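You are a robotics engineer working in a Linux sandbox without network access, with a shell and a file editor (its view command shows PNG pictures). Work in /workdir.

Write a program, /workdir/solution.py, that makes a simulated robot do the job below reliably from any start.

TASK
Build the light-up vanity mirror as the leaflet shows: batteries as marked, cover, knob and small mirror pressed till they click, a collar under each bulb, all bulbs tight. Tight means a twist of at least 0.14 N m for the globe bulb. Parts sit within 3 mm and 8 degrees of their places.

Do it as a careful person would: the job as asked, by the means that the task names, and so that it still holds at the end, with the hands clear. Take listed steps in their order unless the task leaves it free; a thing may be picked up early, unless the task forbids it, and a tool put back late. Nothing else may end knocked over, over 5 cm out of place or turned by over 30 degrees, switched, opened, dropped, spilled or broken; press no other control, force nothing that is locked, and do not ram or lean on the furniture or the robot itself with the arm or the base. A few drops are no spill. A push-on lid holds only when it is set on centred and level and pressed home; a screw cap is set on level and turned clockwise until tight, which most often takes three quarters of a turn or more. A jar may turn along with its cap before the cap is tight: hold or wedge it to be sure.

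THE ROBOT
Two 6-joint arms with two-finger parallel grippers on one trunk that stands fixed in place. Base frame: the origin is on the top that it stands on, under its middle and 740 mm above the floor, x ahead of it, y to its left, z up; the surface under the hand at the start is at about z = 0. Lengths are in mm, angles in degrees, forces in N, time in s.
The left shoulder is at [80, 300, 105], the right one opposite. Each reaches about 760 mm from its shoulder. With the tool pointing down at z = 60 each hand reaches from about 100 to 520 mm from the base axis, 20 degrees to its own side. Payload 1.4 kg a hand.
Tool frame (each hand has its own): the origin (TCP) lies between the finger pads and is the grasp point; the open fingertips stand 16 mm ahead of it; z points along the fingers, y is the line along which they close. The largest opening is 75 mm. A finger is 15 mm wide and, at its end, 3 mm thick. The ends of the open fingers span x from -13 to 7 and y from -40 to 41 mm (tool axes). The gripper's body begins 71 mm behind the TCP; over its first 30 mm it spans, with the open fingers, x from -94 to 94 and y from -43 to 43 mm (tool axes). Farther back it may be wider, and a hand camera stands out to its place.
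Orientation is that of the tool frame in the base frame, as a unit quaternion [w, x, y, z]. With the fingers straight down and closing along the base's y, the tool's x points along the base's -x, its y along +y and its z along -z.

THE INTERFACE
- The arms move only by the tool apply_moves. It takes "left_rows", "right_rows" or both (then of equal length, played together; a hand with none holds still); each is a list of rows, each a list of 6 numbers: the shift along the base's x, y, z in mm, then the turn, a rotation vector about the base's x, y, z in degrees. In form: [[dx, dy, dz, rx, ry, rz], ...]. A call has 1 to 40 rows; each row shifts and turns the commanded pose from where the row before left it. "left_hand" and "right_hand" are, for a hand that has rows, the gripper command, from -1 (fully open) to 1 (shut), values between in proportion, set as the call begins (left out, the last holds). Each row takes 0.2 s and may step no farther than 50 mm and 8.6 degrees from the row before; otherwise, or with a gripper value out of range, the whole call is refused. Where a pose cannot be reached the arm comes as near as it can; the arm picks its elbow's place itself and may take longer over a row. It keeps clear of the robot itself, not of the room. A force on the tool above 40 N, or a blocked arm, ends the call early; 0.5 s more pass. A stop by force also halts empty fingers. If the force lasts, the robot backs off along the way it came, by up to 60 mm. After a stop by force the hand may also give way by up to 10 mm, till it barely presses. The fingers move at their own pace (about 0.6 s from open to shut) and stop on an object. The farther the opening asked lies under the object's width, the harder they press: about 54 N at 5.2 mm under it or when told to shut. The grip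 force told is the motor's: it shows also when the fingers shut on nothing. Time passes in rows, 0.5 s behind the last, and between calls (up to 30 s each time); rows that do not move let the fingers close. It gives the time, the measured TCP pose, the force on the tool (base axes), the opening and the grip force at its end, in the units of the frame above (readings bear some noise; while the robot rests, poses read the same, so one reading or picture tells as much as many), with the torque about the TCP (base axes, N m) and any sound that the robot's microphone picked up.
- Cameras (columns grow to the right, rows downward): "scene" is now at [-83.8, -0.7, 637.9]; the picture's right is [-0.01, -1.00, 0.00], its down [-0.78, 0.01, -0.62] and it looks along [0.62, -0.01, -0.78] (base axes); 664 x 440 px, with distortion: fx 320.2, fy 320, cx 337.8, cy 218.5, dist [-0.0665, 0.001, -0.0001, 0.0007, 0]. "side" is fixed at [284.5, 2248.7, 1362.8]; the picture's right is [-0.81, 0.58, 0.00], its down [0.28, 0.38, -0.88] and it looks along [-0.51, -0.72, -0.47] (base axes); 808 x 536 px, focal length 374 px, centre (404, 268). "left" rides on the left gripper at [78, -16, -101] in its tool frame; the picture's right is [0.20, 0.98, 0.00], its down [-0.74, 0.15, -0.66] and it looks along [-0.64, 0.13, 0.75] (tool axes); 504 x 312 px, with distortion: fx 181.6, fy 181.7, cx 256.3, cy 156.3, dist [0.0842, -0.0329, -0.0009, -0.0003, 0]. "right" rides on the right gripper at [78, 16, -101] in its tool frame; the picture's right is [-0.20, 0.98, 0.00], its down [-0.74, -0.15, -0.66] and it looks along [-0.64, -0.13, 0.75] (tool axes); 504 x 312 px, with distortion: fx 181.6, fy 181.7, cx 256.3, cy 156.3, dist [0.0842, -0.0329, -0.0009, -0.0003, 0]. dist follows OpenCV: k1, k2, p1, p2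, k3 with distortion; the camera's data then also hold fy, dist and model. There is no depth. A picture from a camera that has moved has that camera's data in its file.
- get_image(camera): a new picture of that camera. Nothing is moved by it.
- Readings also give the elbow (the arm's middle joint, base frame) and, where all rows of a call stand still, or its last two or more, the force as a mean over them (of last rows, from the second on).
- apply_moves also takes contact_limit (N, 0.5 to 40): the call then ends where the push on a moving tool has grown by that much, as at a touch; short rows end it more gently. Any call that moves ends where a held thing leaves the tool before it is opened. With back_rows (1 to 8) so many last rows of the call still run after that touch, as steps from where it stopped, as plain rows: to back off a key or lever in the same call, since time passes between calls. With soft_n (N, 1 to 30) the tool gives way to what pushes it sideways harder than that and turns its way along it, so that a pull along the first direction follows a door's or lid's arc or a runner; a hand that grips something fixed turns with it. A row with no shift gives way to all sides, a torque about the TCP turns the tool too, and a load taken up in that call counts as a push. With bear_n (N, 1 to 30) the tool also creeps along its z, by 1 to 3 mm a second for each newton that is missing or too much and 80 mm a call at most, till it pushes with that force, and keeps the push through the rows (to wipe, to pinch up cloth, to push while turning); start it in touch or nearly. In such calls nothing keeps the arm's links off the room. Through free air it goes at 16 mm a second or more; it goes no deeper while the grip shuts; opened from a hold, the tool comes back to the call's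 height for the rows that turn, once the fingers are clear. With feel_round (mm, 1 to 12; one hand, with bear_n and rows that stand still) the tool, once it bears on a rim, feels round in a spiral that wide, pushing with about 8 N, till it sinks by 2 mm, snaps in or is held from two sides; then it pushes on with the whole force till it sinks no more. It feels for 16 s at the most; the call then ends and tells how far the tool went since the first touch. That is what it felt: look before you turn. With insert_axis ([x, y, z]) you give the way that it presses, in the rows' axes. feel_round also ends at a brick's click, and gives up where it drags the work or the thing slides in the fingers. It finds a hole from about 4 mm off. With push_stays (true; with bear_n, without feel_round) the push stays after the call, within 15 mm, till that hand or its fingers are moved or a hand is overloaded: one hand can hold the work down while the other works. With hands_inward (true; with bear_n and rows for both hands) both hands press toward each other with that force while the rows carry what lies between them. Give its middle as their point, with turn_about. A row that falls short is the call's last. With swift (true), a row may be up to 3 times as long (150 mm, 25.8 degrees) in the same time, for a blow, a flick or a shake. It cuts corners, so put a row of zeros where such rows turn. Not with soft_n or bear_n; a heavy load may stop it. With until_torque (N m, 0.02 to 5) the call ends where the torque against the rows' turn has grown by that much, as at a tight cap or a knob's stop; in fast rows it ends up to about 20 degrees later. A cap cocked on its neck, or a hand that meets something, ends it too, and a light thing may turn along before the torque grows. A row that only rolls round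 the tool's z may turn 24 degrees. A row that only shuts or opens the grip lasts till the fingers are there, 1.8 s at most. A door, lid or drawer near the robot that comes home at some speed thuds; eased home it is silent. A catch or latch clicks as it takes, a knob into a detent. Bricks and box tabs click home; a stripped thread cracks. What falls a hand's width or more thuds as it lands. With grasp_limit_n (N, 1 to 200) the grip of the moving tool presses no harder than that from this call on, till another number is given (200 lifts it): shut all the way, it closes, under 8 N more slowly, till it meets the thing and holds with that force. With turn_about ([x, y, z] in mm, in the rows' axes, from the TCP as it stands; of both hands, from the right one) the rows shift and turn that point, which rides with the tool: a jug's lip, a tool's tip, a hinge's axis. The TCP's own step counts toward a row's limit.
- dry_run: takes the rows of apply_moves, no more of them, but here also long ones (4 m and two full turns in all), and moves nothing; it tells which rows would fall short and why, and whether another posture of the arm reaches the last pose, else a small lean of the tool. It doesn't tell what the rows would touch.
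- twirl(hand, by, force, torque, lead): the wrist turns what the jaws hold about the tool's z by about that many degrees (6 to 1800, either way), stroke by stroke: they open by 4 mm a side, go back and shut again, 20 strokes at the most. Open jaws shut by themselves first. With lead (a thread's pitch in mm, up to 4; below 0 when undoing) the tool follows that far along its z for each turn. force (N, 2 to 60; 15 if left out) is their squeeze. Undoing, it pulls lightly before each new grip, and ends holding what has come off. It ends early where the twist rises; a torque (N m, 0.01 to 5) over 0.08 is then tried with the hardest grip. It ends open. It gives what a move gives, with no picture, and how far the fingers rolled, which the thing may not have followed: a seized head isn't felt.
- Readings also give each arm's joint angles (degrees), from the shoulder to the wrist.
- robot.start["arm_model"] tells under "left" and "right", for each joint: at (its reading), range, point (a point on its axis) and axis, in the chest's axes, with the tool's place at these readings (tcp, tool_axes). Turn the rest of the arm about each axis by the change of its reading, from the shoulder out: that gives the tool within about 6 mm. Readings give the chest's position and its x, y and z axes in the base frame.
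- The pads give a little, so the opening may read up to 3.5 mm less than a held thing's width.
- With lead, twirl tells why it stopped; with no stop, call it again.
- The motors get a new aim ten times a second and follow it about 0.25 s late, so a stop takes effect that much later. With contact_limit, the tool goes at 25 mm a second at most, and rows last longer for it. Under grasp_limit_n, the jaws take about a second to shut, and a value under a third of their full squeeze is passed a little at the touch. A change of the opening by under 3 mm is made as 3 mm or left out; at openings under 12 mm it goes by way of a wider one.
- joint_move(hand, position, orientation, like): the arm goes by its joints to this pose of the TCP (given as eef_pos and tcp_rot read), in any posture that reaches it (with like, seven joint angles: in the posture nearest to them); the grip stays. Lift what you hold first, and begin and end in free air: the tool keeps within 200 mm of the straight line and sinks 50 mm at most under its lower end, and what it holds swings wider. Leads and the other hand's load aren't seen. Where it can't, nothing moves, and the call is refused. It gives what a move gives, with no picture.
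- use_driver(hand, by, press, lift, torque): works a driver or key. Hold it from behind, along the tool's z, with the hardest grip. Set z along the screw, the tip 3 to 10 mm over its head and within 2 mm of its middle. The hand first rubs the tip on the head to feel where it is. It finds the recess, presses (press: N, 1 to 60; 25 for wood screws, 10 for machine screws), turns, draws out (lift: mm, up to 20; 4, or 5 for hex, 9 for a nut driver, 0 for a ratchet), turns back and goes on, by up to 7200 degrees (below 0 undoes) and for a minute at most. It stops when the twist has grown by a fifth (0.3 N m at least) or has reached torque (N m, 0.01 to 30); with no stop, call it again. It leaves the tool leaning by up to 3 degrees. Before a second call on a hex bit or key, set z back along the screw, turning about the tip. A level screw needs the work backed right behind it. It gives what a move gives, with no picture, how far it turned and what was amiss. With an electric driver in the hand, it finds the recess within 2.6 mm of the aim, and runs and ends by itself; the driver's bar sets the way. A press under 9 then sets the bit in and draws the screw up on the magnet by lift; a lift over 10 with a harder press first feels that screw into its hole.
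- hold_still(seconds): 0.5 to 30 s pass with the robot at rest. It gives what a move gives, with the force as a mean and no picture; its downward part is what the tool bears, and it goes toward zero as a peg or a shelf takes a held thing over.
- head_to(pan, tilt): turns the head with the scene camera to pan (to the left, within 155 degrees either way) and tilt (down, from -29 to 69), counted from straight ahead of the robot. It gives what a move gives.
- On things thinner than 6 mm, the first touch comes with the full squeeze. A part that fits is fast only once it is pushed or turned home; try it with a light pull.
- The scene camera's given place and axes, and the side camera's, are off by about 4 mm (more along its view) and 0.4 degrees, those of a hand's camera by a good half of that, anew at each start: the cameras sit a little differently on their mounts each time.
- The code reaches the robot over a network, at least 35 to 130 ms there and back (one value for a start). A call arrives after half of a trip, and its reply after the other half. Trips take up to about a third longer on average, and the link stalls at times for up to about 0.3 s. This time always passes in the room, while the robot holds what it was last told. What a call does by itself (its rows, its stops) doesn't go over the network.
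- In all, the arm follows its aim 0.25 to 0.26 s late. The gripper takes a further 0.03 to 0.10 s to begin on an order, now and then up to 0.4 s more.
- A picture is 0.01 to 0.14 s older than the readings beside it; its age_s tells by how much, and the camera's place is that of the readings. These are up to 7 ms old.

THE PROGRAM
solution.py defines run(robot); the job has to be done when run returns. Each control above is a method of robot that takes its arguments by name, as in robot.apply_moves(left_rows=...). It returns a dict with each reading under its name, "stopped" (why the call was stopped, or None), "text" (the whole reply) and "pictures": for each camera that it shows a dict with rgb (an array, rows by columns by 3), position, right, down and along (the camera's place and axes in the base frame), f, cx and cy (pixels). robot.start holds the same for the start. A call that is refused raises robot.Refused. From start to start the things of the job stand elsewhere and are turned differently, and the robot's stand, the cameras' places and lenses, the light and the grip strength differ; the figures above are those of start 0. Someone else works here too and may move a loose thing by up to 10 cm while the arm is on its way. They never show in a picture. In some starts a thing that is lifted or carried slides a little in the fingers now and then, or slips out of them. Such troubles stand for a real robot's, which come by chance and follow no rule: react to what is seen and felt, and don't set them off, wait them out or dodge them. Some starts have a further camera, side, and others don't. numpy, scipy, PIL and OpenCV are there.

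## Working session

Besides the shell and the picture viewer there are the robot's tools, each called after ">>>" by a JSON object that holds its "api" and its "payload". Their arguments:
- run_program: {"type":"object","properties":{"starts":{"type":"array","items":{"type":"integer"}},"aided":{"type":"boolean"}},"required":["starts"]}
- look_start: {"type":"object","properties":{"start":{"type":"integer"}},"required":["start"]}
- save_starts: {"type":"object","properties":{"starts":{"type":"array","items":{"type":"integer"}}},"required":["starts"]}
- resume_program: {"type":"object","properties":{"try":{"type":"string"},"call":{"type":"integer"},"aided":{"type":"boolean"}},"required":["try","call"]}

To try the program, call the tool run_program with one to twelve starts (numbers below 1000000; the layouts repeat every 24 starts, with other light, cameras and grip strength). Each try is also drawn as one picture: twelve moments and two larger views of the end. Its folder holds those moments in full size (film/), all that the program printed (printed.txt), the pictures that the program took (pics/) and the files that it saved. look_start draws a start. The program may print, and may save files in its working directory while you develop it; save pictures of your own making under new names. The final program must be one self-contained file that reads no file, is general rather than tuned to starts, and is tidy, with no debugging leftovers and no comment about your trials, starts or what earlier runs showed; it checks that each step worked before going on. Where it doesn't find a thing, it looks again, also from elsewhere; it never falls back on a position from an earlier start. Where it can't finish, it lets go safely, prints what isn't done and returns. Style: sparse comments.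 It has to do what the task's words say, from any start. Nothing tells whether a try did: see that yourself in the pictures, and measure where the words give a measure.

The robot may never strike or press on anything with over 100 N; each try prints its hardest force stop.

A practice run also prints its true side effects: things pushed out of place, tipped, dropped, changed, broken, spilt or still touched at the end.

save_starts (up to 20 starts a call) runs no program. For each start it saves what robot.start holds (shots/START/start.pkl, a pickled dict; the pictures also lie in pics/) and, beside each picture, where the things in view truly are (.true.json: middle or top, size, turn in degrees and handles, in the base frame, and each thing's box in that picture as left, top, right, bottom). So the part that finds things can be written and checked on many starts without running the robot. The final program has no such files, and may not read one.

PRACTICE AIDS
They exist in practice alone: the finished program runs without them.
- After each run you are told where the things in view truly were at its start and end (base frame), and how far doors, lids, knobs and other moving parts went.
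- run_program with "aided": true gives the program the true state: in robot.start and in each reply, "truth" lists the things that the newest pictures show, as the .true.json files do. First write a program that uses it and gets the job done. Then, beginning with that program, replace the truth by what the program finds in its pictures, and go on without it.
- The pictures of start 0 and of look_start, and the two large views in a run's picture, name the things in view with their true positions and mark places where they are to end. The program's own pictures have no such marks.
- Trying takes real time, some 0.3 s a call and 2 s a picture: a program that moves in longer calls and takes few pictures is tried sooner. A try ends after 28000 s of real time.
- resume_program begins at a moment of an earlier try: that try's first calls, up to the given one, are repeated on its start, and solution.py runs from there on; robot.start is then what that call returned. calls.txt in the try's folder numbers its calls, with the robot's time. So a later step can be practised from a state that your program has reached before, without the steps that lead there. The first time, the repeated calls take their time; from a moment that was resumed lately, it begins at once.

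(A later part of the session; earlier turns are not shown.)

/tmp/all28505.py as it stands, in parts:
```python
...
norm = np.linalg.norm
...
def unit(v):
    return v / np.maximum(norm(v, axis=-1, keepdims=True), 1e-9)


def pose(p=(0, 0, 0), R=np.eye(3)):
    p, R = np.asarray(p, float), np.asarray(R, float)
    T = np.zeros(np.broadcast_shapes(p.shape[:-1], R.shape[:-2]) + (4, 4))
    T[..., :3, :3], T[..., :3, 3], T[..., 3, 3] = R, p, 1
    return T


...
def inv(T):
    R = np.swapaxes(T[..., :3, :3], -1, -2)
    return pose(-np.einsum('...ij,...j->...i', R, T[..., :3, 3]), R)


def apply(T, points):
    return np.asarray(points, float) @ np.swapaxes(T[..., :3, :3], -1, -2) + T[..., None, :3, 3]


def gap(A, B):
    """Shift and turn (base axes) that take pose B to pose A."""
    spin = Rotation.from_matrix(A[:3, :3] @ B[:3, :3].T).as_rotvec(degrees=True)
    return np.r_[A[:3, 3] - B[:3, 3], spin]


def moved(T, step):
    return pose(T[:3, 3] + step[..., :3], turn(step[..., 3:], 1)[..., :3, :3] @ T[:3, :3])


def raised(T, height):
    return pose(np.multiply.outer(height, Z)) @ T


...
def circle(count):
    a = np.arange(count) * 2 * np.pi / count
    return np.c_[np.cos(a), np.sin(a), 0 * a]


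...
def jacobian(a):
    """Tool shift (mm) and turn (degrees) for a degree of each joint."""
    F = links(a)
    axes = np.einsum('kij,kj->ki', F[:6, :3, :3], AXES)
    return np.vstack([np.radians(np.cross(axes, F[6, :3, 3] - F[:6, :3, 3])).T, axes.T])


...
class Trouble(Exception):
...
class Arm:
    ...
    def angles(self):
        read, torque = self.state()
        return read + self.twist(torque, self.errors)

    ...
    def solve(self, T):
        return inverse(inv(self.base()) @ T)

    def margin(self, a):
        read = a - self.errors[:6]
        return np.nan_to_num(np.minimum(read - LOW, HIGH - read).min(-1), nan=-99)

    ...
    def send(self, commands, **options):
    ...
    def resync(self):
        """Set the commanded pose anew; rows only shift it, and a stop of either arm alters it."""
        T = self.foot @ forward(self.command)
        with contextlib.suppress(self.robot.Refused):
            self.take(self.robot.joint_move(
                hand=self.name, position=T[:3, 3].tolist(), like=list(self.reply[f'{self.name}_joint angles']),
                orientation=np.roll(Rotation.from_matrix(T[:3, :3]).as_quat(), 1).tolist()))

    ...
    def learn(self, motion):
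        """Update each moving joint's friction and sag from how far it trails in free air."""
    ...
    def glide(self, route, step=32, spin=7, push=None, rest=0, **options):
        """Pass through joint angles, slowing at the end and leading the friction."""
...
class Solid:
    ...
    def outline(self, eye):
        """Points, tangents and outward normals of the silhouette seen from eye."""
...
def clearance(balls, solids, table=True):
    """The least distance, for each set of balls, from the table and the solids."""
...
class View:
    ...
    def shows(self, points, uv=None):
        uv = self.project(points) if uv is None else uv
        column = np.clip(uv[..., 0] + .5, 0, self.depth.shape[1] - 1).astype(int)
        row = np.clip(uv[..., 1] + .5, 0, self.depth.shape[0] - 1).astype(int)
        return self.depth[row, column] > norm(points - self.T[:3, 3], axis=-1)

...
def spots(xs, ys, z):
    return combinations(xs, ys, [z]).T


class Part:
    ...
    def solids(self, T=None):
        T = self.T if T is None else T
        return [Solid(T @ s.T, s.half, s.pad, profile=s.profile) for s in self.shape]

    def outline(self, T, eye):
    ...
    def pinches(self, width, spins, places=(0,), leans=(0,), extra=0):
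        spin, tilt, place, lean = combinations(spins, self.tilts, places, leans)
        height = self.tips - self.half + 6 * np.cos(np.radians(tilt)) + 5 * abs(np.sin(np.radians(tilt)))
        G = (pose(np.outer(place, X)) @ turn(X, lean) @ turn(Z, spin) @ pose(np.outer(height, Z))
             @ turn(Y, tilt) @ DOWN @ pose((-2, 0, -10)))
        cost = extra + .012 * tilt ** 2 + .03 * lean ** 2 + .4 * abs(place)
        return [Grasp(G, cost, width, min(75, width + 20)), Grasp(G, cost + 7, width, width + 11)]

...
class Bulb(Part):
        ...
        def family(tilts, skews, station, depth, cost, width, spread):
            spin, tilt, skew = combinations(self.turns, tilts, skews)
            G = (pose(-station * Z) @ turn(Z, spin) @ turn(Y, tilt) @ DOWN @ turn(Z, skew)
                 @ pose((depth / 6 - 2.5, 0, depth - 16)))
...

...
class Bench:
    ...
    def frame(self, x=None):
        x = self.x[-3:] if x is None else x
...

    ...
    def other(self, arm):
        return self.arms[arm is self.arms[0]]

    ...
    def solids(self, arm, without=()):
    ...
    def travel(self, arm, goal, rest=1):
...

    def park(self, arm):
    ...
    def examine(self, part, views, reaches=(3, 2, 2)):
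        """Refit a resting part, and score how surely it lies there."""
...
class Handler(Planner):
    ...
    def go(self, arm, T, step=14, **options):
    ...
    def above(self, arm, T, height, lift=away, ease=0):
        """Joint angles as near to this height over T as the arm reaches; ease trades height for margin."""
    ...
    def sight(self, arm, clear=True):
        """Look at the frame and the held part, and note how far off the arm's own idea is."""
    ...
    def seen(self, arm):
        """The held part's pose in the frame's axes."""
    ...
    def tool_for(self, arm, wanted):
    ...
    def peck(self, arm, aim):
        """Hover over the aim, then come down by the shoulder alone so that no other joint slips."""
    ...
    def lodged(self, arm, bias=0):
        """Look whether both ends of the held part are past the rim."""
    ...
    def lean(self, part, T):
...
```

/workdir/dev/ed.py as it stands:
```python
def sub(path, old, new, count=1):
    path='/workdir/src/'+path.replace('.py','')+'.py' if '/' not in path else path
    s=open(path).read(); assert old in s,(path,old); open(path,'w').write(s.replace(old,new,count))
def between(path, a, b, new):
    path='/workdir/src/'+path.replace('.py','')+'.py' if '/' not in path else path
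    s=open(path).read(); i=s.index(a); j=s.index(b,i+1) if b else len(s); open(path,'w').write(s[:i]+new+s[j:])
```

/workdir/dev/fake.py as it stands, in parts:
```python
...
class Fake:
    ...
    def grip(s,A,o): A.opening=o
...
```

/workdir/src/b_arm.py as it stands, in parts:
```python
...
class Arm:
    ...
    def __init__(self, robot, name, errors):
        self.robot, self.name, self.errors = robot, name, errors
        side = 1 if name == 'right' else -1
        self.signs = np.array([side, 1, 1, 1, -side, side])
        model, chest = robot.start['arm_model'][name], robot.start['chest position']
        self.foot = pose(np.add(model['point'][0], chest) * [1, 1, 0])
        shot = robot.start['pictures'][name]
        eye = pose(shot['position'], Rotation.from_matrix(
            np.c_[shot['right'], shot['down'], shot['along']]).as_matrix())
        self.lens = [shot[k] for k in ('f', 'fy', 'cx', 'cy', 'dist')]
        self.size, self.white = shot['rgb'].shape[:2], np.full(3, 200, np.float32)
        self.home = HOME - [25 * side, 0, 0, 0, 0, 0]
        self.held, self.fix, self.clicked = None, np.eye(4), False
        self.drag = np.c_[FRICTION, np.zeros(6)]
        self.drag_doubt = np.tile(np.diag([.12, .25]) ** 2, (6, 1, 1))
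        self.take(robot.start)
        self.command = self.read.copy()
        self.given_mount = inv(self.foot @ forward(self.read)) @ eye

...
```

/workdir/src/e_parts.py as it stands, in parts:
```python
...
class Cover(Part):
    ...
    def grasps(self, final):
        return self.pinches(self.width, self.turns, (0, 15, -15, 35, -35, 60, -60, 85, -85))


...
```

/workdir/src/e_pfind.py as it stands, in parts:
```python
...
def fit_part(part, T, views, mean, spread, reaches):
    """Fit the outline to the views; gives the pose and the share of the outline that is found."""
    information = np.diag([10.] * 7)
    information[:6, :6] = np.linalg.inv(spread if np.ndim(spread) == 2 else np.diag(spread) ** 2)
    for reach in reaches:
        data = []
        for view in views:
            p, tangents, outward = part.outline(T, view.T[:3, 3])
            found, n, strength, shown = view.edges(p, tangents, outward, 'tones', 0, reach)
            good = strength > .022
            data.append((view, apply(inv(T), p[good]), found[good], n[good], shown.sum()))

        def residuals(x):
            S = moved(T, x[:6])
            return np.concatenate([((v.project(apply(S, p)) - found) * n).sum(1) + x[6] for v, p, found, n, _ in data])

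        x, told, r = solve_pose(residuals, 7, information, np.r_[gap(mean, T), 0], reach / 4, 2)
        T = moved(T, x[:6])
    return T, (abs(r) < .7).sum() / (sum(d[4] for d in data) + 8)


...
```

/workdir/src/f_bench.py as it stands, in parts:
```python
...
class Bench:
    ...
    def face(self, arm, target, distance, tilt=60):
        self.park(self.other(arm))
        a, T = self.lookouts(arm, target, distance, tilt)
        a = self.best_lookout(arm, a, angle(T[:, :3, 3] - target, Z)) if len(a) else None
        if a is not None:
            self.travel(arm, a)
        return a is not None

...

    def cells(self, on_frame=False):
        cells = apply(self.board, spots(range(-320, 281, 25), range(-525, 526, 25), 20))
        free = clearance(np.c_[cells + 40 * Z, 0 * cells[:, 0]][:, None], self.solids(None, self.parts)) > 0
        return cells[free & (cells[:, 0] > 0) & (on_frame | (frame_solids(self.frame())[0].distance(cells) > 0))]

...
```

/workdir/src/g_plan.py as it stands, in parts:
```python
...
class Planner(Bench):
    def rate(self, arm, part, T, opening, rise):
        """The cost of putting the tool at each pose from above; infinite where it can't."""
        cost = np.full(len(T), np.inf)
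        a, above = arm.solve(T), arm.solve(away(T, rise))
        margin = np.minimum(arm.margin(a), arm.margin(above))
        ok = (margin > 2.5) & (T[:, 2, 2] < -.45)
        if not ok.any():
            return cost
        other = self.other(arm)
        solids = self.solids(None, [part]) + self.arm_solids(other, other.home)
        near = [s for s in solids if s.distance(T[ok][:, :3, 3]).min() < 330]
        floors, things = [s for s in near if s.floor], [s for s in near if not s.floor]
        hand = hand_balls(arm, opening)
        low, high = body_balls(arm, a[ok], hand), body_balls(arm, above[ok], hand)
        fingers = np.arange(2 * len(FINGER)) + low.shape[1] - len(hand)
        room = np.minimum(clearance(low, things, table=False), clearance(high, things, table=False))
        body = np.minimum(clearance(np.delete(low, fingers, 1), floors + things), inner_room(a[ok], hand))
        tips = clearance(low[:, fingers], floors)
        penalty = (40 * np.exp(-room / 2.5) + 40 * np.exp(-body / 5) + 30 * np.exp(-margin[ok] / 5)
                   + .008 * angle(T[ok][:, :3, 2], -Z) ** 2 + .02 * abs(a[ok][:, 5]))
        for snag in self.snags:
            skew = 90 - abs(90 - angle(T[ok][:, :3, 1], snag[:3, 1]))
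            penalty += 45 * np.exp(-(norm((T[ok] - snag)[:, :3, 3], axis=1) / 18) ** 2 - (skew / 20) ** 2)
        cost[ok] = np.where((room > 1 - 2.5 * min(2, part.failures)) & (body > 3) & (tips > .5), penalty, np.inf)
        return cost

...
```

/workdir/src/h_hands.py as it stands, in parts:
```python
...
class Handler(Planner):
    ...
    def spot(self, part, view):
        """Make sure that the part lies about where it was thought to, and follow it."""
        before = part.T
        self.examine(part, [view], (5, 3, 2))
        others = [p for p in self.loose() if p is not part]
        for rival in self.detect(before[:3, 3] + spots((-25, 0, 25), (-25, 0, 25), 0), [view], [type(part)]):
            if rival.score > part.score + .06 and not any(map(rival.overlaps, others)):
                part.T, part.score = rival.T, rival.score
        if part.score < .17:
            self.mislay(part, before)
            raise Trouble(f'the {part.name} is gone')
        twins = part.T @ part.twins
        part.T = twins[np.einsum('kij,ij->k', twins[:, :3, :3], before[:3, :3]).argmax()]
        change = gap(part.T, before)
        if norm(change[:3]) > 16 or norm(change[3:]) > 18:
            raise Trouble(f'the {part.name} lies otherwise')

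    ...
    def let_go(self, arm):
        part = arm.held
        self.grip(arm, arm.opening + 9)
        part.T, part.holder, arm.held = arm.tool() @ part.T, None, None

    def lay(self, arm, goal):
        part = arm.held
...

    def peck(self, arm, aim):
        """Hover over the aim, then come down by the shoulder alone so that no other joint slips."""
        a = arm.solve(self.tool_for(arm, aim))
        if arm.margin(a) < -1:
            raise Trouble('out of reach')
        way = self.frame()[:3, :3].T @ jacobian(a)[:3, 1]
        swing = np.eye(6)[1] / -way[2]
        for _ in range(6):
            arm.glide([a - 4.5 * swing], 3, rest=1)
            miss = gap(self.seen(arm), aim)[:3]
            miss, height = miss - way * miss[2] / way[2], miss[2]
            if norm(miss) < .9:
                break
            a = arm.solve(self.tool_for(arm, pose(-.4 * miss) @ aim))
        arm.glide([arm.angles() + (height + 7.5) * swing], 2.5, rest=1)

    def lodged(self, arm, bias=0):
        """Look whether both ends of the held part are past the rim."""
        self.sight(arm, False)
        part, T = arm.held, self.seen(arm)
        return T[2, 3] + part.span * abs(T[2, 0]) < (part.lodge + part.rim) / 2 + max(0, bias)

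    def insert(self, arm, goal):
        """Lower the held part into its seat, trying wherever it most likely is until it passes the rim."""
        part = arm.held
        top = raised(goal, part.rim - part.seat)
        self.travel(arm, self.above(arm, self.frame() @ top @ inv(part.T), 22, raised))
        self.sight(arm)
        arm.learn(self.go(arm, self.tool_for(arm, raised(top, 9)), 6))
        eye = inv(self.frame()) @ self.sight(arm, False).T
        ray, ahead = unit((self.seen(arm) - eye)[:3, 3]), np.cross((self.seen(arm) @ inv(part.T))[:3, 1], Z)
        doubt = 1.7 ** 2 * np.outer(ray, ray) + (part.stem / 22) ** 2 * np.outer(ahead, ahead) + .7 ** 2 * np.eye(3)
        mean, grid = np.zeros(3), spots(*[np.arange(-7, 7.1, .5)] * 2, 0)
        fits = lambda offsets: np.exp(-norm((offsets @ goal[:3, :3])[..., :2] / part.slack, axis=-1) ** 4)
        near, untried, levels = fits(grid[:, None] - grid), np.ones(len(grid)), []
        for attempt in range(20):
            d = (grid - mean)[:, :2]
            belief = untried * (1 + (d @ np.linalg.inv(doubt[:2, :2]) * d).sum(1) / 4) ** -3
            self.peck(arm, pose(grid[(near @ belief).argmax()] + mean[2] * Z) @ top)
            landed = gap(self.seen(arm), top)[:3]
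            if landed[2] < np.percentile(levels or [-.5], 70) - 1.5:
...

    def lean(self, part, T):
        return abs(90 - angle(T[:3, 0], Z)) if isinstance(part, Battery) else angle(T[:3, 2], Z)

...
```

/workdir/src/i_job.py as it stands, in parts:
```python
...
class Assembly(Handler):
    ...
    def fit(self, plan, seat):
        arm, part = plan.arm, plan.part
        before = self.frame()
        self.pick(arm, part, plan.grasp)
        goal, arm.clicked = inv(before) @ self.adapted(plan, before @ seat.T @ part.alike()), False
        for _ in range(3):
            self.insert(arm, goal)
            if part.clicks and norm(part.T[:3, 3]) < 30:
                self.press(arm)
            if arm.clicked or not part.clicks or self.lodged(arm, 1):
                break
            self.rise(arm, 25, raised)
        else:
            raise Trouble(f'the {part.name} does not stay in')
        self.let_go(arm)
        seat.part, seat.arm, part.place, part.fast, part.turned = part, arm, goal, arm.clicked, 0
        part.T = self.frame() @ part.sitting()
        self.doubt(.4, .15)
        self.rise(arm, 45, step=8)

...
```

View /workdir/v/a.png

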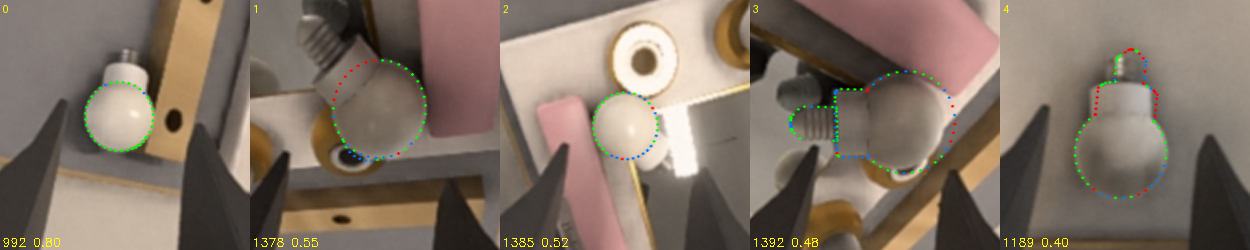

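```bash
cd /workdir && cat > /tmp/e3.py <<'E'
exec(open('/workdir/dev/ed.py').read())
sub('e_pfind',"return T, (abs(r) < .7).sum() / (sum(d[4] for d in data) + 8)",
"return T, (abs(r) < .7).sum() * (1 + part.stem / 160) / (sum(d[4] + part.stem / 2 for d in data) + 8)")
sub('h_hands',"""        before = part.T
        self.examine(part, [view], (5, 3, 2))""","""        before = part.T
        if view.shows(part.outline(before, view.T[:3, 3])[0]).mean() < .4:
            return
        self.examine(part, [view], (5, 3, 2))""")
sub('h_hands',"if part.score < .17:","if part.score < min(.45, .17 + .1 * part.failures):")
sub('h_hands',"""        self.park(self.other(arm))
        self.travel(arm, self.above(arm, part.T @ grasp.T, 85, ease=3))""","""        self.park(self.other(arm))
        arm.resync()
        self.travel(arm, self.above(arm, part.T @ grasp.T, 85, ease=3))""")
sub('h_hands',"""        part = arm.held
        self.grip(arm, arm.opening + 9)
""","""        part = arm.held
        arm.send([arm.aim(arm.angles())] * 2)
        self.grip(arm, arm.opening + 3.5)
        self.grip(arm, arm.opening + 6)
""")
between('h_hands',"    def peck(","    def lean(",'''    def peck(self, arm, aim):
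        """Hover over the aim, then come down by the shoulder alone so that no other joint slips."""
        miss = np.zeros(3)
        for _ in range(6):
            a = arm.solve(self.tool_for(arm, pose(-.3 * miss - arm.bias) @ aim))
            if arm.margin(a) < -1:
                raise Trouble('out of reach')
            way = self.frame()[:3, :3].T @ jacobian(a)[:3, 1]
            swing = np.eye(6)[1] / -way[2]
            arm.glide([a - 4.5 * swing], 3, rest=1)
            miss = gap(self.seen(arm), aim)[:3]
            miss, height = miss - way * miss[2] / way[2], miss[2]
            arm.bias = np.clip(arm.bias + .2 * miss, -5, 5)
            if norm(miss) < .9:
                break
        arm.glide([arm.angles() + (height + 7.5) * swing], 2.5, rest=1)

    def depth(self, arm):
        """Look how far the held part's highest end is above its lodging."""
        self.sight(arm, False)
        part, T = arm.held, self.seen(arm)
        return T[2, 3] + part.span * abs(T[2, 0]) - part.lodge

    def sink(self, arm, goal, offset, bias):
        """Follow the part down past the rim; tells whether it is lodged."""
        part = arm.held
        for attempt in range(3):
            self.go(arm, self.tool_for(arm, pose(offset + (part.lodge - part.seat - 2) * Z) @ goal), 3, push=-2 * Z)
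            height, T = self.depth(arm) - max(0, bias), self.seen(arm)
            offset, drop = gap(T, goal)[:3] * [1, 1, 0], part.rim - part.lodge
            if not part.stem or norm(offset) > 8 or height > drop - 1.5:
                return height < drop / 2 and norm(offset) < 8
            if height < 2.2 + .4 * attempt and norm(offset) < 4.5:
                return True
            # The thread's tip is in the socket's mouth, so the globe's offset tells how the bulb leans.
            tip = np.degrees(np.cross(T[:3, 2], unit(offset + part.stem * Z)))
            part.T = part.guess = part.T @ inv(T) @ moved(T, np.r_[0, 0, 0, tip])
            offset = 0 * offset
        return False

    def insert(self, arm, goal):
        """Lower the held part into its seat, trying wherever it most likely is until it passes the rim."""
        part, arm.bias = arm.held, np.zeros(3)
        top = raised(goal, part.rim - part.seat)
        self.travel(arm, self.above(arm, self.frame() @ top @ inv(part.T), 22, raised))
        self.sight(arm)
        arm.learn(self.go(arm, self.tool_for(arm, raised(top, 9)), 6))
        eye = inv(self.frame()) @ self.sight(arm, False).T
        ray, ahead = unit((self.seen(arm) - eye)[:3, 3]), np.cross((self.seen(arm) @ inv(part.T))[:3, 1], Z)
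        doubt = 1.7 ** 2 * np.outer(ray, ray) + (part.stem / 22) ** 2 * np.outer(ahead, ahead) + .7 ** 2 * np.eye(3)
        mean, grid = np.zeros(3), spots(*[np.arange(-7, 7.1, .5)] * 2, 0)
        fits = lambda offsets: np.exp(-norm((offsets @ goal[:3, :3])[..., :2] / part.slack, axis=-1) ** 4)
        near, untried, levels = fits(grid[:, None] - grid), np.ones(len(grid)), []
        for attempt in range(20):
            d = (grid - mean)[:, :2]
            aim = grid[(near @ (untried * (1 + (d @ np.linalg.inv(doubt[:2, :2]) * d).sum(1) / 4) ** -3)).argmax()]
            self.peck(arm, pose(aim + mean[2] * Z) @ top)
            landed = gap(self.seen(arm), top)[:3]
            if landed[2] < np.percentile(levels or [-.5], 70) - 1.5:
                if self.sink(arm, goal, landed * [1, 1, 0], mean[2]):
                    break
                slope = self.seen(arm)[:3, 0]
                if isinstance(part, Cover) and abs(slope[2]) > .025:
                    untried[(grid - landed * [1, 1, 0]) @ slope * np.sign(slope[2]) < 1.5] *= .3
                self.go(arm, self.tool_for(arm, pose(landed * [1, 1, 0] + 5 * Z) @ top), 4)
            else:
                if not levels:
                    gain = doubt[2] / (doubt[2, 2] + .6 ** 2)
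                    mean, doubt = gain * np.clip(landed[2], -1.5, 4), doubt - np.outer(gain, doubt[2])
                levels.append(landed[2])
            untried *= (1 - .7 * fits(grid - landed)) * (1 - .3 * fits(grid - aim))
            if attempt % 5 == 4:
                self.go(arm, self.tool_for(arm, raised(top, 12)), 6)
                arm.resync()
                self.sight(arm)
        else:
            raise Trouble(f'the {part.name} does not go in')
        if self.lean(part, self.seen(arm)) > 9 + part.stem / 8:
            raise Trouble(f'the {part.name} has turned in the fingers')

''')
sub('b_arm',"self.held, self.fix, self.clicked = None, np.eye(4), False","self.held, self.fix, self.bias, self.clicked = None, np.eye(4), np.zeros(3), False")
sub('i_job',"self.lodged(arm, 1):","self.depth(arm) < (part.rim - part.lodge) / 2 + 1:")
sub('e_parts',"""        return self.pinches(self.width, self.turns, (0, 15, -15, 35, -35, 60, -60, 85, -85))
""",'''        """The camera should see the end on its own side, which tells the place along the cover best."""
        families = self.pinches(self.width, self.turns, (0, 15, -15, 34, -34, 60, -60, 85, -85))
        ends = apply(inv(families[0].T), [(98, 0, 10), (-98, 0, 10)])[..., 0].max(1)
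        return [family._replace(cost=family.cost + final * (22 * (ends > 68) - 12)) for family in families]
''')
sub('g_plan',"""        for snag in self.snags:""","""        aside = np.min([clearance(low[:, fingers] + [*d, 0], floors) for d in 3.5 * circle(4)], 0)
        penalty += 18 * (aside < 0)
        for snag in self.snags:""")
sub('f_bench',"""    def cells(self, on_frame=False):
        cells = apply(self.board, spots(range(-320, 281, 25), range(-525, 526, 25), 20))
        free = clearance(np.c_[cells + 40 * Z, 0 * cells[:, 0]][:, None], self.solids(None, self.parts)) > 0
        return cells[free & (cells[:, 0] > 0) & (on_frame""","""XX""") if False else None
E
python /tmp/e3.py; python dev/b6.py 29/3 29/17 29/32 28/9; grep -n "def cells" -A5 src/*.py; grep -n "range(8)" src/*.py; grep -n "def circle" -A3 src/*.py; cat dev/p1.py; cat dev/fake.py
```

```text
29/3 23 835 2>2 s0.45 t74  | 869 118>118 s0.37 t73  | 876 148>148 s0.31 t73  | 881 4>3 s0.82 t74  | 982 76>71 s0.41 t73  0.2s
29/17 29 775 5>2 s0.64 t74  | 777 2>3 s0.13 t75 b is gone | 1148 7>6 s0.66 t63  | 1150 6>4 s0.23 t75  | 1187 3>4 s0.75 t68  | 1189 3>3 s0.40 t74  0.3s
29/32 25 891 24>2 s0.77 t73 otherwise | 898 5>2 s0.79 t73  | 1376 14>2 s0.83 t75 otherwise | 1378 18>22 s0.49 t72 otherwise | 1385 22>22 s0.45 t74  | 1390 21>1 s0.73 t70 otherwise | 1392 21>10 s0.50 t70 otherwise 0.2s
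28/9 9 622 6>6 s0.67 t0  | 627 7>6 s0.65 t0  | 629 7>5 s0.48 t0  | 650 40>65 s0.34 t74 otherwise | 652 62>62 s0.34 t76  0.1s
src/f_bench.py:258:    def cells(self, on_frame=False):
src/f_bench.py-259-        cells = apply(self.board, spots(range(-320, 281, 25), range(-525, 526, 25), 20))
src/f_bench.py-260-        free = clearance(np.c_[cells + 40 * Z, 0 * cells[:, 0]][:, None], self.solids(None, self.parts)) > 0
src/f_bench.py-261-        return cells[free & (cells[:, 0] > 0) & (on_frame | (frame_solids(self.frame())[0].distance(cells) > 0))]
src/f_bench.py-262-
src/f_bench.py-263-    def survey(self, cells):
src/f_bench.py:287:            for _ in range(8):
src/a_geom.py:68:def circle(count):
src/a_geom.py-69-    a = np.arange(count) * 2 * np.pi / count
src/a_geom.py-70-    return np.c_[np.cos(a), np.sin(a), 0 * a]
src/a_geom.py-71-
# planner dry test on the true poses of all layouts
exec(open('dev/lib.py').read())
import json
def true_parts(s):
    T={}
    for f in glob.glob(f'shots/{s}/pics/*.true.json'):
        for t in json.load(open(f))['things']:
            if t['name'] in NAMES: T[(t['name'],tuple(t['centre']))]=t
    out=[]
    for t in T.values():
        k=globals()[NAMES[t['name']]]
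        if k is Bulb: out.append(k(pose(t['centre'])@turn(Z,t['yaw'])@turn(Y,t['tilt'])@pose(13*Z)))
        else: out.append(k(pose(t['centre'])@turn(Z,t['yaw'])))
    return out
def setup(s):
    R=Fake(s); B=Assembly(R); B.x[-3:]=(*FR[s],0); B.board=B.frame(); B.surveyed=True; B.parts=true_parts(s)
    B.seats=[Seat(Battery,xy,-90) for xy in BAYS]+[Seat(Cover,HOLDER,90),Seat(Knob,SHAFT),Seat(Mirror,PEG)]+[Seat(k,xy) for k in (Collar,Bulb) for xy in SOCKETS]
    return B
if __name__=='__main__':
  for s in eval(sys.argv[1]):
    B=setup(s); t0=time.time(); line=[]
    for seat in B.seats:
        if not [p for p in B.loose() if isinstance(p,seat.kind)]: continue
        txt=seat.kind.__name__[:3]
        for k in range(4):
            try: plan,final=B.choose(seat)
            except Trouble: txt+='!'; continue
            p=plan.part; txt+='%s%s%.0f[%.0f](%.0f,%.0f)'%(':' if final else '~',plan.arm.name[0].upper(),plan.cost,plan.grasp.spread,angle((p.T@plan.grasp.T)[:3,2],-Z),angle((plan.goal@plan.grasp.T)[:3,2],-Z))
            p.T=plan.goal
            if final:
                p.place=inv(B.frame())@p.T
                if seat.kind is Bulb:
                    m,G=max((B.sweep_plan(a,p) for a in B.arms),key=lambda o:o[0]); txt+='s%s'%('X' if G is None else '%d/%.0f'%(5*len(G)-5,angle(G[0][:3,2],-Z)))
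                break
        else: txt+='FAIL'+str([p.T[:2,3].round() for p in B.loose() if isinstance(p,seat.kind)])
        if not final or '~' in txt or '!' in txt or plan.cost>33: line.append(txt)
        if 'FAIL' in txt: B.parts=[p for p in B.parts if p.place is not None or not isinstance(p,seat.kind)]
    print(s,'%.0fs'%(time.time()-t0),' '.join(line),flush=True)
# kinematic stand-in for the robot with a crude renderer (development only)
import pickle, json, copy
FR={0:(345,70),3:(345,70),7:(345,70),10:(345,70),16:(345,70),19:(345,70),20:(345,70),21:(345,70),1:(295,220),8:(295,220),2:(345,-230),13:(345,-230),4:(295,120),12:(295,120),5:(345,20),6:(345,170),9:(345,170),11:(345,170),15:(345,170),22:(345,170),14:(345,120),17:(295,320),18:(295,520),23:(295,520)}
class Refused(Exception): pass
class Fake:
    Refused=Refused
    def __init__(s,seed,err=1):
        s.start=pickle.load(open(f'/workdir/shots/{seed%24}/start.pkl','rb')); s.rng=np.random.default_rng(seed)
        s.F=pose((*FR[seed%24],0)); s.clock=0; s.calls=0; s.pics=0; s.polys=[]
        s.A={h:Arm(s,h,ERROR_MEAN+err*ERROR_SD*s.rng.normal(size=len(ERROR_SD))*.8) for h in ('left','right')}
    def reply(s,stopped=None):
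        r=dict(stopped=stopped,text='',clock=s.clock)
        for h,A in s.A.items():
            T=A.foot@forward(A.read); q=A.read*A.signs+[0,0,90,0,90,0]
            r.update({h+'_eef_pos':T[:3,3].round(1),h+'_tcp_rot':np.roll(Rotation.from_matrix(T[:3,:3]).as_quat(),1).round(3),h+'_joint angles':np.insert(q,2,0).round(1),h+'_opening':A.opening,h+'_grasp_force':0,h+'_ft_force':[0,0,0],h+'_wrist_torque':[0,0,0]})
        return r
    def apply_moves(s,**k):
        s.calls+=1
        for h,A in s.A.items():
            rows=k.get(h+'_rows')
            if rows is None: continue
            assert 1<=len(rows)<=40
            if h+'_hand' in k: assert -1<=k[h+'_hand']<=1; s.grip(A,(1-k[h+'_hand'])*37.5)
            for r in rows:
                r=np.array(r,float); assert norm(r[:3])<=50 and norm(r[3:])<=8.6,r
                A.command=inverse(moved(forward(A.command),r)); assert np.isfinite(A.command).all()
                A.read=np.clip(A.read,A.command-FRICTION*.8,A.command+FRICTION*.8)
                s.step(A)
            s.clock+=.2*len(rows)+.6
        return s.reply()
    def grip(s,A,o): A.opening=o
    def step(s,A): pass
    def things(s): return []
    def get_image(s,camera):
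        s.pics+=1; A=s.A[camera]; v=View(A,np.zeros((312,504,3),np.uint8),A.camera(A.state(),A.errors)); K=2
        im=np.full((312*K,504*K,3),(190,180,165),np.uint8)
        def poly(P,c):
            P=np.array(P,float); P=np.vstack([np.linspace(a,b,max(2,int(norm(a-b)/10))) for a,b in zip(P,np.roll(P,-1,0))])
            p=(P-v.T[:3,3])@v.T[:3,:3]
            if (p[:,2]<.45*norm(p,axis=1)).all() and norm(P[0]-P[len(P)//2])<300: return
            p[:,2]=np.maximum(p[:,2],norm(p[:,:2],axis=1)/1.64)
            cv2.fillPoly(im,[((v.image_of(p)*K+(K-1)/2)*16).round().astype(np.int32)],c,cv2.LINE_AA,4)
        rect=lambda x0,x1,y0,y1,z:apply(s.F,[(x0,y0,z),(x1,y0,z),(x1,y1,z),(x0,y1,z)])
        poly(rect(-145,355,-440,440,8),(115,110,112))
        for y in (240,-240): poly(rect(-121,101,y-18,y+18,29),(175,135,85))
        poly(rect(-129.6,129.6,-168.6,168.6,29.3),(215,200,190)); poly(rect(-67.5,120.3,-107.6,107.6,32.3),(170,125,50)); poly(rect(-65.1,117.9,-105.2,105.2,32.3),(120,120,118))
        poly(rect(-106.6,-93.4,-60,125,31),(45,45,45))
        for x,y in BAYS: poly(rect(x-4,x+4,y-22,y-16,31),(200,70,50))
        for xy in SOCKETS: poly(apply(s.F,np.add((*xy,50),12*circle(20))),(210,195,185)); poly(apply(s.F,np.add((*xy,50),6.8*circle(20))),(40,35,30))
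        for P,c in sorted(s.things(),key=lambda t:-norm(t[0].mean(0)-v.T[:3,3])):
            p=(P-v.T[:3,3])@v.T[:3,:3]
            if (p[:,2]>.53*norm(p,axis=1)).all(): cv2.fillConvexPoly(im,cv2.convexHull(((v.image_of(p)*K+(K-1)/2)*16).round().astype(np.int32)),c,cv2.LINE_AA,4)
        im=cv2.resize(im,(504,312),interpolation=cv2.INTER_AREA)
        v.block(carried(A.tool(),g-[0,0,0,1.5]) for g in hand_groups(A,A.opening))
        keep=s.held_mask(A,v) if hasattr(s,'held_mask') else False
        im[(v.depth<1000)&(v.depth>0)&~keep]=50
        return dict(pictures={camera:dict(rgb=np.clip(im+s.rng.normal(0,2,im.shape),0,255).astype(np.uint8))})
```

```bash
cd /workdir && ls && wc -l src/*.py && cat src/a_geom.py src/b_arm.py
```

```text
dev
log.txt
pics
runs
shots
solution.py
src
start0
v
  140 src/a_geom.py
  159 src/b_arm.py
  145 src/c_room.py
  200 src/d_sight.py
  163 src/e_parts.py
  123 src/e_pfind.py
  297 src/f_bench.py
   96 src/f_find.py
  131 src/g_plan.py
  307 src/h_hands.py
  173 src/i_job.py
 1934 total
import collections
import contextlib
import copy
import itertools

import cv2
import numpy as np
from scipy.spatial.transform import Rotation

X, Y, Z = np.eye(3)
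norm = np.linalg.norm


# ---------------------------------------------------------------- geometry

def unit(v):
    return v / np.maximum(norm(v, axis=-1, keepdims=True), 1e-9)


def pose(p=(0, 0, 0), R=np.eye(3)):
    p, R = np.asarray(p, float), np.asarray(R, float)
    T = np.zeros(np.broadcast_shapes(p.shape[:-1], R.shape[:-2]) + (4, 4))
    T[..., :3, :3], T[..., :3, 3], T[..., 3, 3] = R, p, 1
    return T


def turn(axis, degrees):
    v = np.radians(np.asarray(degrees, float))[..., None] * np.asarray(axis, float)
    R = Rotation.from_rotvec(v.reshape(-1, 3)).as_matrix()
    return pose(R=R.reshape(v.shape[:-1] + (3, 3)))


def inv(T):
    R = np.swapaxes(T[..., :3, :3], -1, -2)
    return pose(-np.einsum('...ij,...j->...i', R, T[..., :3, 3]), R)


def apply(T, points):
    return np.asarray(points, float) @ np.swapaxes(T[..., :3, :3], -1, -2) + T[..., None, :3, 3]


def gap(A, B):
    """Shift and turn (base axes) that take pose B to pose A."""
    spin = Rotation.from_matrix(A[:3, :3] @ B[:3, :3].T).as_rotvec(degrees=True)
    return np.r_[A[:3, 3] - B[:3, 3], spin]


def moved(T, step):
    return pose(T[:3, 3] + step[..., :3], turn(step[..., 3:], 1)[..., :3, :3] @ T[:3, :3])


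def raised(T, height):
    return pose(np.multiply.outer(height, Z)) @ T


def angle(a, b):
    return np.degrees(np.arccos(np.clip((unit(a) * unit(b)).sum(-1), -1, 1)))


def heading(v):
    return np.degrees(np.arctan2(v[..., 1], v[..., 0]))


def wrap(degrees):
    return (degrees + 180) % 360 - 180


def circle(count):
    a = np.arange(count) * 2 * np.pi / count
    return np.c_[np.cos(a), np.sin(a), 0 * a]


def along(p, axis):
    """A pose at p whose z is the given axis."""
    z = unit(np.asarray(axis, float))
    y = unit(np.cross(z, X if abs(z[2]) > .9 else Z))
    return pose(p, np.c_[np.cross(y, z), y, z])


# -------------------------------------------------------------- kinematics

CHAIN = [((0, 0, 0), Z), ((20, 0, 105), Y), ((0, 0, 264), Y), ((245, 0, 60), Y),
         ((74, 0, 0), Z), ((0, 0, 0), X)]
AXES = np.array([axis for _, axis in CHAIN])
FLANGE = pose((166.3, 0, -44), [[0, 0, 1], [0, 1, 0], [-1, 0, 0]])
LOW = np.array([-145, -88, -70, -88, -88, -118.])
HIGH = np.array([145, 118, 85, 88, 88, 118.])
MASSES = [(1, 1.47, (0, 0, 132)), (2, .98, (122, 0, 30)), (3, .47, (37, 0, 0)),
          (4, .4, (40, 0, 0)), (5, .75, (71, 0, -4))]


def links(a):
    """Frames of the six joints and of the tool, in the arm's own base."""
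    a = np.asarray(a, float)
    T, frames = np.eye(4), []
    for i, (offset, axis) in enumerate(CHAIN):
        T = T @ pose(offset) @ turn(axis, a[..., i])
        frames.append(T)
    return np.stack(frames + [T @ FLANGE], -3)


def forward(a):
    return links(a)[..., 6, :, :]


def inverse(T):
    """Joint angles for tool poses; NaN where the arm is too short."""
    T = T @ inv(FLANGE)
    w = T[..., :3, 3]
    a1 = heading(w)
    M = (turn(Z, -a1) @ T)[..., :3, :3]
    pitch = np.arctan2(-M[..., 2, 0], M[..., 0, 0]) % (2 * np.pi)
    pitch = np.where(pitch > 1.25 * np.pi, pitch - 2 * np.pi, pitch)
    a5 = np.arcsin(np.clip(M[..., 1, 0], -1, 1))
    a6 = np.arctan2(-M[..., 1, 2], M[..., 1, 1])
    r = np.hypot(w[..., 0], w[..., 1]) - 20 - 74 * np.cos(pitch)
    h = w[..., 2] - 105 + 74 * np.sin(pitch)
    upper, fore = 264, np.hypot(245, 60)
    c = (r * r + h * h - upper ** 2 - fore ** 2) / (2 * upper * fore)
    bend = np.arccos(np.where(abs(c) <= 1, c, np.nan))
    a2 = np.arctan2(r, h) - np.arctan2(fore * np.sin(bend), upper + fore * np.cos(bend))
    a3 = bend - np.arctan2(245, 60)
    return np.stack([a1, *np.degrees([a2, a3, pitch - a2 - a3, a5, a6])], -1)


def jacobian(a):
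    """Tool shift (mm) and turn (degrees) for a degree of each joint."""
    F = links(a)
    axes = np.einsum('kij,kj->ki', F[:6, :3, :3], AXES)
    return np.vstack([np.radians(np.cross(axes, F[6, :3, 3] - F[:6, :3, 3])).T, axes.T])


def weight_torque(a):
    F = links(a)
    axes = np.einsum('kij,kj->ki', F[:6, :3, :3], AXES)
    torque = np.zeros(6)
    for link, mass, centre in MASSES:
        lever = apply(F[link], [centre]) - F[:link + 1, :3, 3]
        torque[:link + 1] += mass * 9.81e-3 * (np.cross(lever, -Z) * axes[:link + 1]).sum(1)
    return torque


# -------------------------------------------------------------------- arms

STIFFNESS = np.radians([80, 80, 80, 10, 10, 10])
FRICTION = np.array([.26, .22, .22, .5, .4, .4])
HOME = np.array([0, -25, 5, 70, 0, 0.])
# Joint offsets, compliance, backlash, base shift, base tilt, camera shift, camera turn.
ERROR_MEAN = np.r_[[0] * 6, [.05] * 3, [.23] * 3, [.14] * 6, 0, 0, 0, 0, -.7, [0] * 6]
ERROR_SD = np.r_[[1.5] * 6, [.022] * 3, [.05] * 3, [.045] * 6, 8, 3, 2, .25, .45, [2] * 3, [.18] * 3]


class Trouble(Exception):
    pass


class Arm:
    """One arm. Angles and poses are true ones, corrected by the estimated errors."""

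    def __init__(self, robot, name, errors):
        self.robot, self.name, self.errors = robot, name, errors
        side = 1 if name == 'right' else -1
        self.signs = np.array([side, 1, 1, 1, -side, side])
        model, chest = robot.start['arm_model'][name], robot.start['chest position']
        self.foot = pose(np.add(model['point'][0], chest) * [1, 1, 0])
        shot = robot.start['pictures'][name]
        eye = pose(shot['position'], Rotation.from_matrix(
            np.c_[shot['right'], shot['down'], shot['along']]).as_matrix())
        self.lens = [shot[k] for k in ('f', 'fy', 'cx', 'cy', 'dist')]
        self.size, self.white = shot['rgb'].shape[:2], np.full(3, 200, np.float32)
        self.home = HOME - [25 * side, 0, 0, 0, 0, 0]
        self.held, self.fix, self.bias, self.clicked = None, np.eye(4), np.zeros(3), False
        self.drag = np.c_[FRICTION, np.zeros(6)]
        self.drag_doubt = np.tile(np.diag([.12, .25]) ** 2, (6, 1, 1))
        self.take(robot.start)
        self.command = self.read.copy()
        self.given_mount = inv(self.foot @ forward(self.read)) @ eye

    def take(self, reply):
        self.reply = reply
        get = lambda key: np.array(reply[f'{self.name}_{key}'], float)
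        a = (get('joint angles')[[0, 1, 3, 4, 5, 6]] - [0, 0, 90, 0, 90, 0]) * self.signs
        T = pose(get('eef_pos'), Rotation.from_quat(np.roll(get('tcp_rot'), -1)).as_matrix())
        J = jacobian(a)
        self.read = a + np.linalg.solve(J.T @ J + np.eye(6), J.T @ gap(T, self.foot @ forward(a)))
        self.opening = float(get('opening'))
        heard = str(reply.get('heard'))
        self.clicked = 'snap' in heard or 'click' in heard or self.clicked and 'pop' not in heard

    def twist(self, torque, errors):
        slack = np.tanh(torque / [.33, .33, .33, .11, .11, .11])
        return errors[:6] + errors[6:12] * torque + errors[12:18] * slack

    def base(self, errors=None):
        errors = self.errors if errors is None else errors
        return moved(self.foot, np.r_[errors[18:23], 0])

    def mount(self, errors=None):
        errors = self.errors if errors is None else errors
        return moved(self.given_mount, errors[23:29])

    def state(self):
        """Read angles and the torque that the joints carry."""
        return self.read, weight_torque(self.read + self.errors[:6]) - self.effort()

    def effort(self):
        """The motors' torque beyond the weight. A stretched elbow strays from its command unloaded."""
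        lead = self.command - self.read - self.drag[:, 1]
        stray = (lead[2] - np.clip(lead[2], -.5, .5)) * (self.read[2] < -30)
        return STIFFNESS * (lead - stray * np.array([0, -.49, 1, -.51, 0, 0]))

    def angles(self):
        read, torque = self.state()
        return read + self.twist(torque, self.errors)

    def tool(self, a=None):
        return self.base() @ forward(self.angles() if a is None else a)

    def camera(self, state, errors):
        a = state[0] + self.twist(state[1], errors)
        return self.base(errors) @ forward(a) @ self.mount(errors)

    def solve(self, T):
        return inverse(inv(self.base()) @ T)

    def margin(self, a):
        read = a - self.errors[:6]
        return np.nan_to_num(np.minimum(read - LOW, HIGH - read).min(-1), nan=-99)

    def aim(self, a, lead=0, push=None):
        """The command that holds the joints at a against friction and an outer force."""
        effort = STIFFNESS * lead
        if push is not None:
            effort = effort + np.degrees(jacobian(a)[:3].T @ push) / 1000
        command = a - self.twist(weight_torque(a) - effort, self.errors) + effort / STIFFNESS + self.drag[:, 1]
        return np.clip(command, LOW + .3, HIGH - .3)

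    def send(self, commands, **options):
        rows = []
        for command in commands:
            row = gap(forward(command), forward(self.command))
            parts = int(max(norm(row[:3]) / 49.5, norm(row[3:]) / 8.5)) + 1
            rows += [(row / parts).tolist()] * parts
            self.command = command
        for i in range(0, len(rows), 40):
            self.take(self.robot.apply_moves(**{f'{self.name}_rows': rows[i:i + 40]}, **options))
            if self.reply['stopped'] or any('out of reach' in key for key in self.reply):
                self.command = self.read.copy()
                raise Trouble(f'the {self.name} arm was stopped: {self.reply["stopped"] or "out of reach"}')

    def resync(self):
        """Set the commanded pose anew; rows only shift it, and a stop of either arm alters it."""
        T = self.foot @ forward(self.command)
        with contextlib.suppress(self.robot.Refused):
            self.take(self.robot.joint_move(
                hand=self.name, position=T[:3, 3].tolist(), like=list(self.reply[f'{self.name}_joint angles']),
                orientation=np.roll(Rotation.from_matrix(T[:3, :3]).as_quat(), 1).tolist()))

    def friction(self, a):
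        return self.drag[:, 0] + .05 * abs(weight_torque(a))

    def learn(self, motion):
        """Update each moving joint's friction and sag from how far it trails in free air."""
        surprise = self.effort() / STIFFNESS - np.sign(motion[-1]) * self.friction(self.read)
        self.drag[:, 1] *= .97
        steady = (abs(motion[-1]) > .06) & (abs(motion[-3:].sum(0)) > .7)
        for j in np.flatnonzero(steady & (abs(surprise) < .9) & (self.read[2] > -35)):
            h, P = np.array([np.sign(motion[-1, j]), 1]), self.drag_doubt[j] + np.diag([.01, .03]) ** 2
            gain = P @ h / (h @ P @ h + .14 ** 2)
            self.drag[j] += gain * surprise[j]
            self.drag_doubt[j] = P - np.outer(gain, h @ P)

    def glide(self, route, step=32, spin=7, push=None, rest=0, **options):
        """Pass through joint angles, slowing at the end and leading the friction."""
        route = np.vstack([self.angles(), route])
        T = forward(route)
        sizes = [max(norm(g[:3]) / step, norm(g[3:]) / spin, abs(d).max() / spin)
                 for g, d in zip(map(gap, T[1:], T), np.diff(route, axis=0))]
        marks = np.r_[0, np.cumsum(np.maximum(sizes, 1e-6))]
        total = marks[-1]
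        count = int(np.ceil(total + (2 if total > 2 else 0)))
        while True:
            speed = np.minimum(np.minimum(np.arange(count) + .8, np.arange(count, 0, -1) - .5), 2.2)
            at = np.cumsum(speed) / speed.sum() * total
            path = np.array([np.interp(at, marks, column) for column in route.T]).T
            motion = np.diff(np.vstack([route[0], path]), axis=0)
            leads = self.friction(path[-1]) * np.clip(motion / .03, -1, 1)
            commands = [self.aim(a, lead, push) for a, lead in zip(path, leads)]
            T = forward([self.command] + commands)
            if all(norm(g[:3]) < 49 and norm(g[3:]) < 8.5 for g in map(gap, T[1:], T)):
                self.send(commands + commands[-1:] * rest, **options)
                return motion
            count += 1 + count // 8

    def straight(self, T, start=None):
        start = self.tool() if start is None else start
        g = gap(T, start)
        count = int(max(norm(g[:3]) / 12, norm(g[3:]) / 5)) + 1
        return self.solve(np.array([moved(start, g * k / count) for k in range(1, count + 1)]))
```

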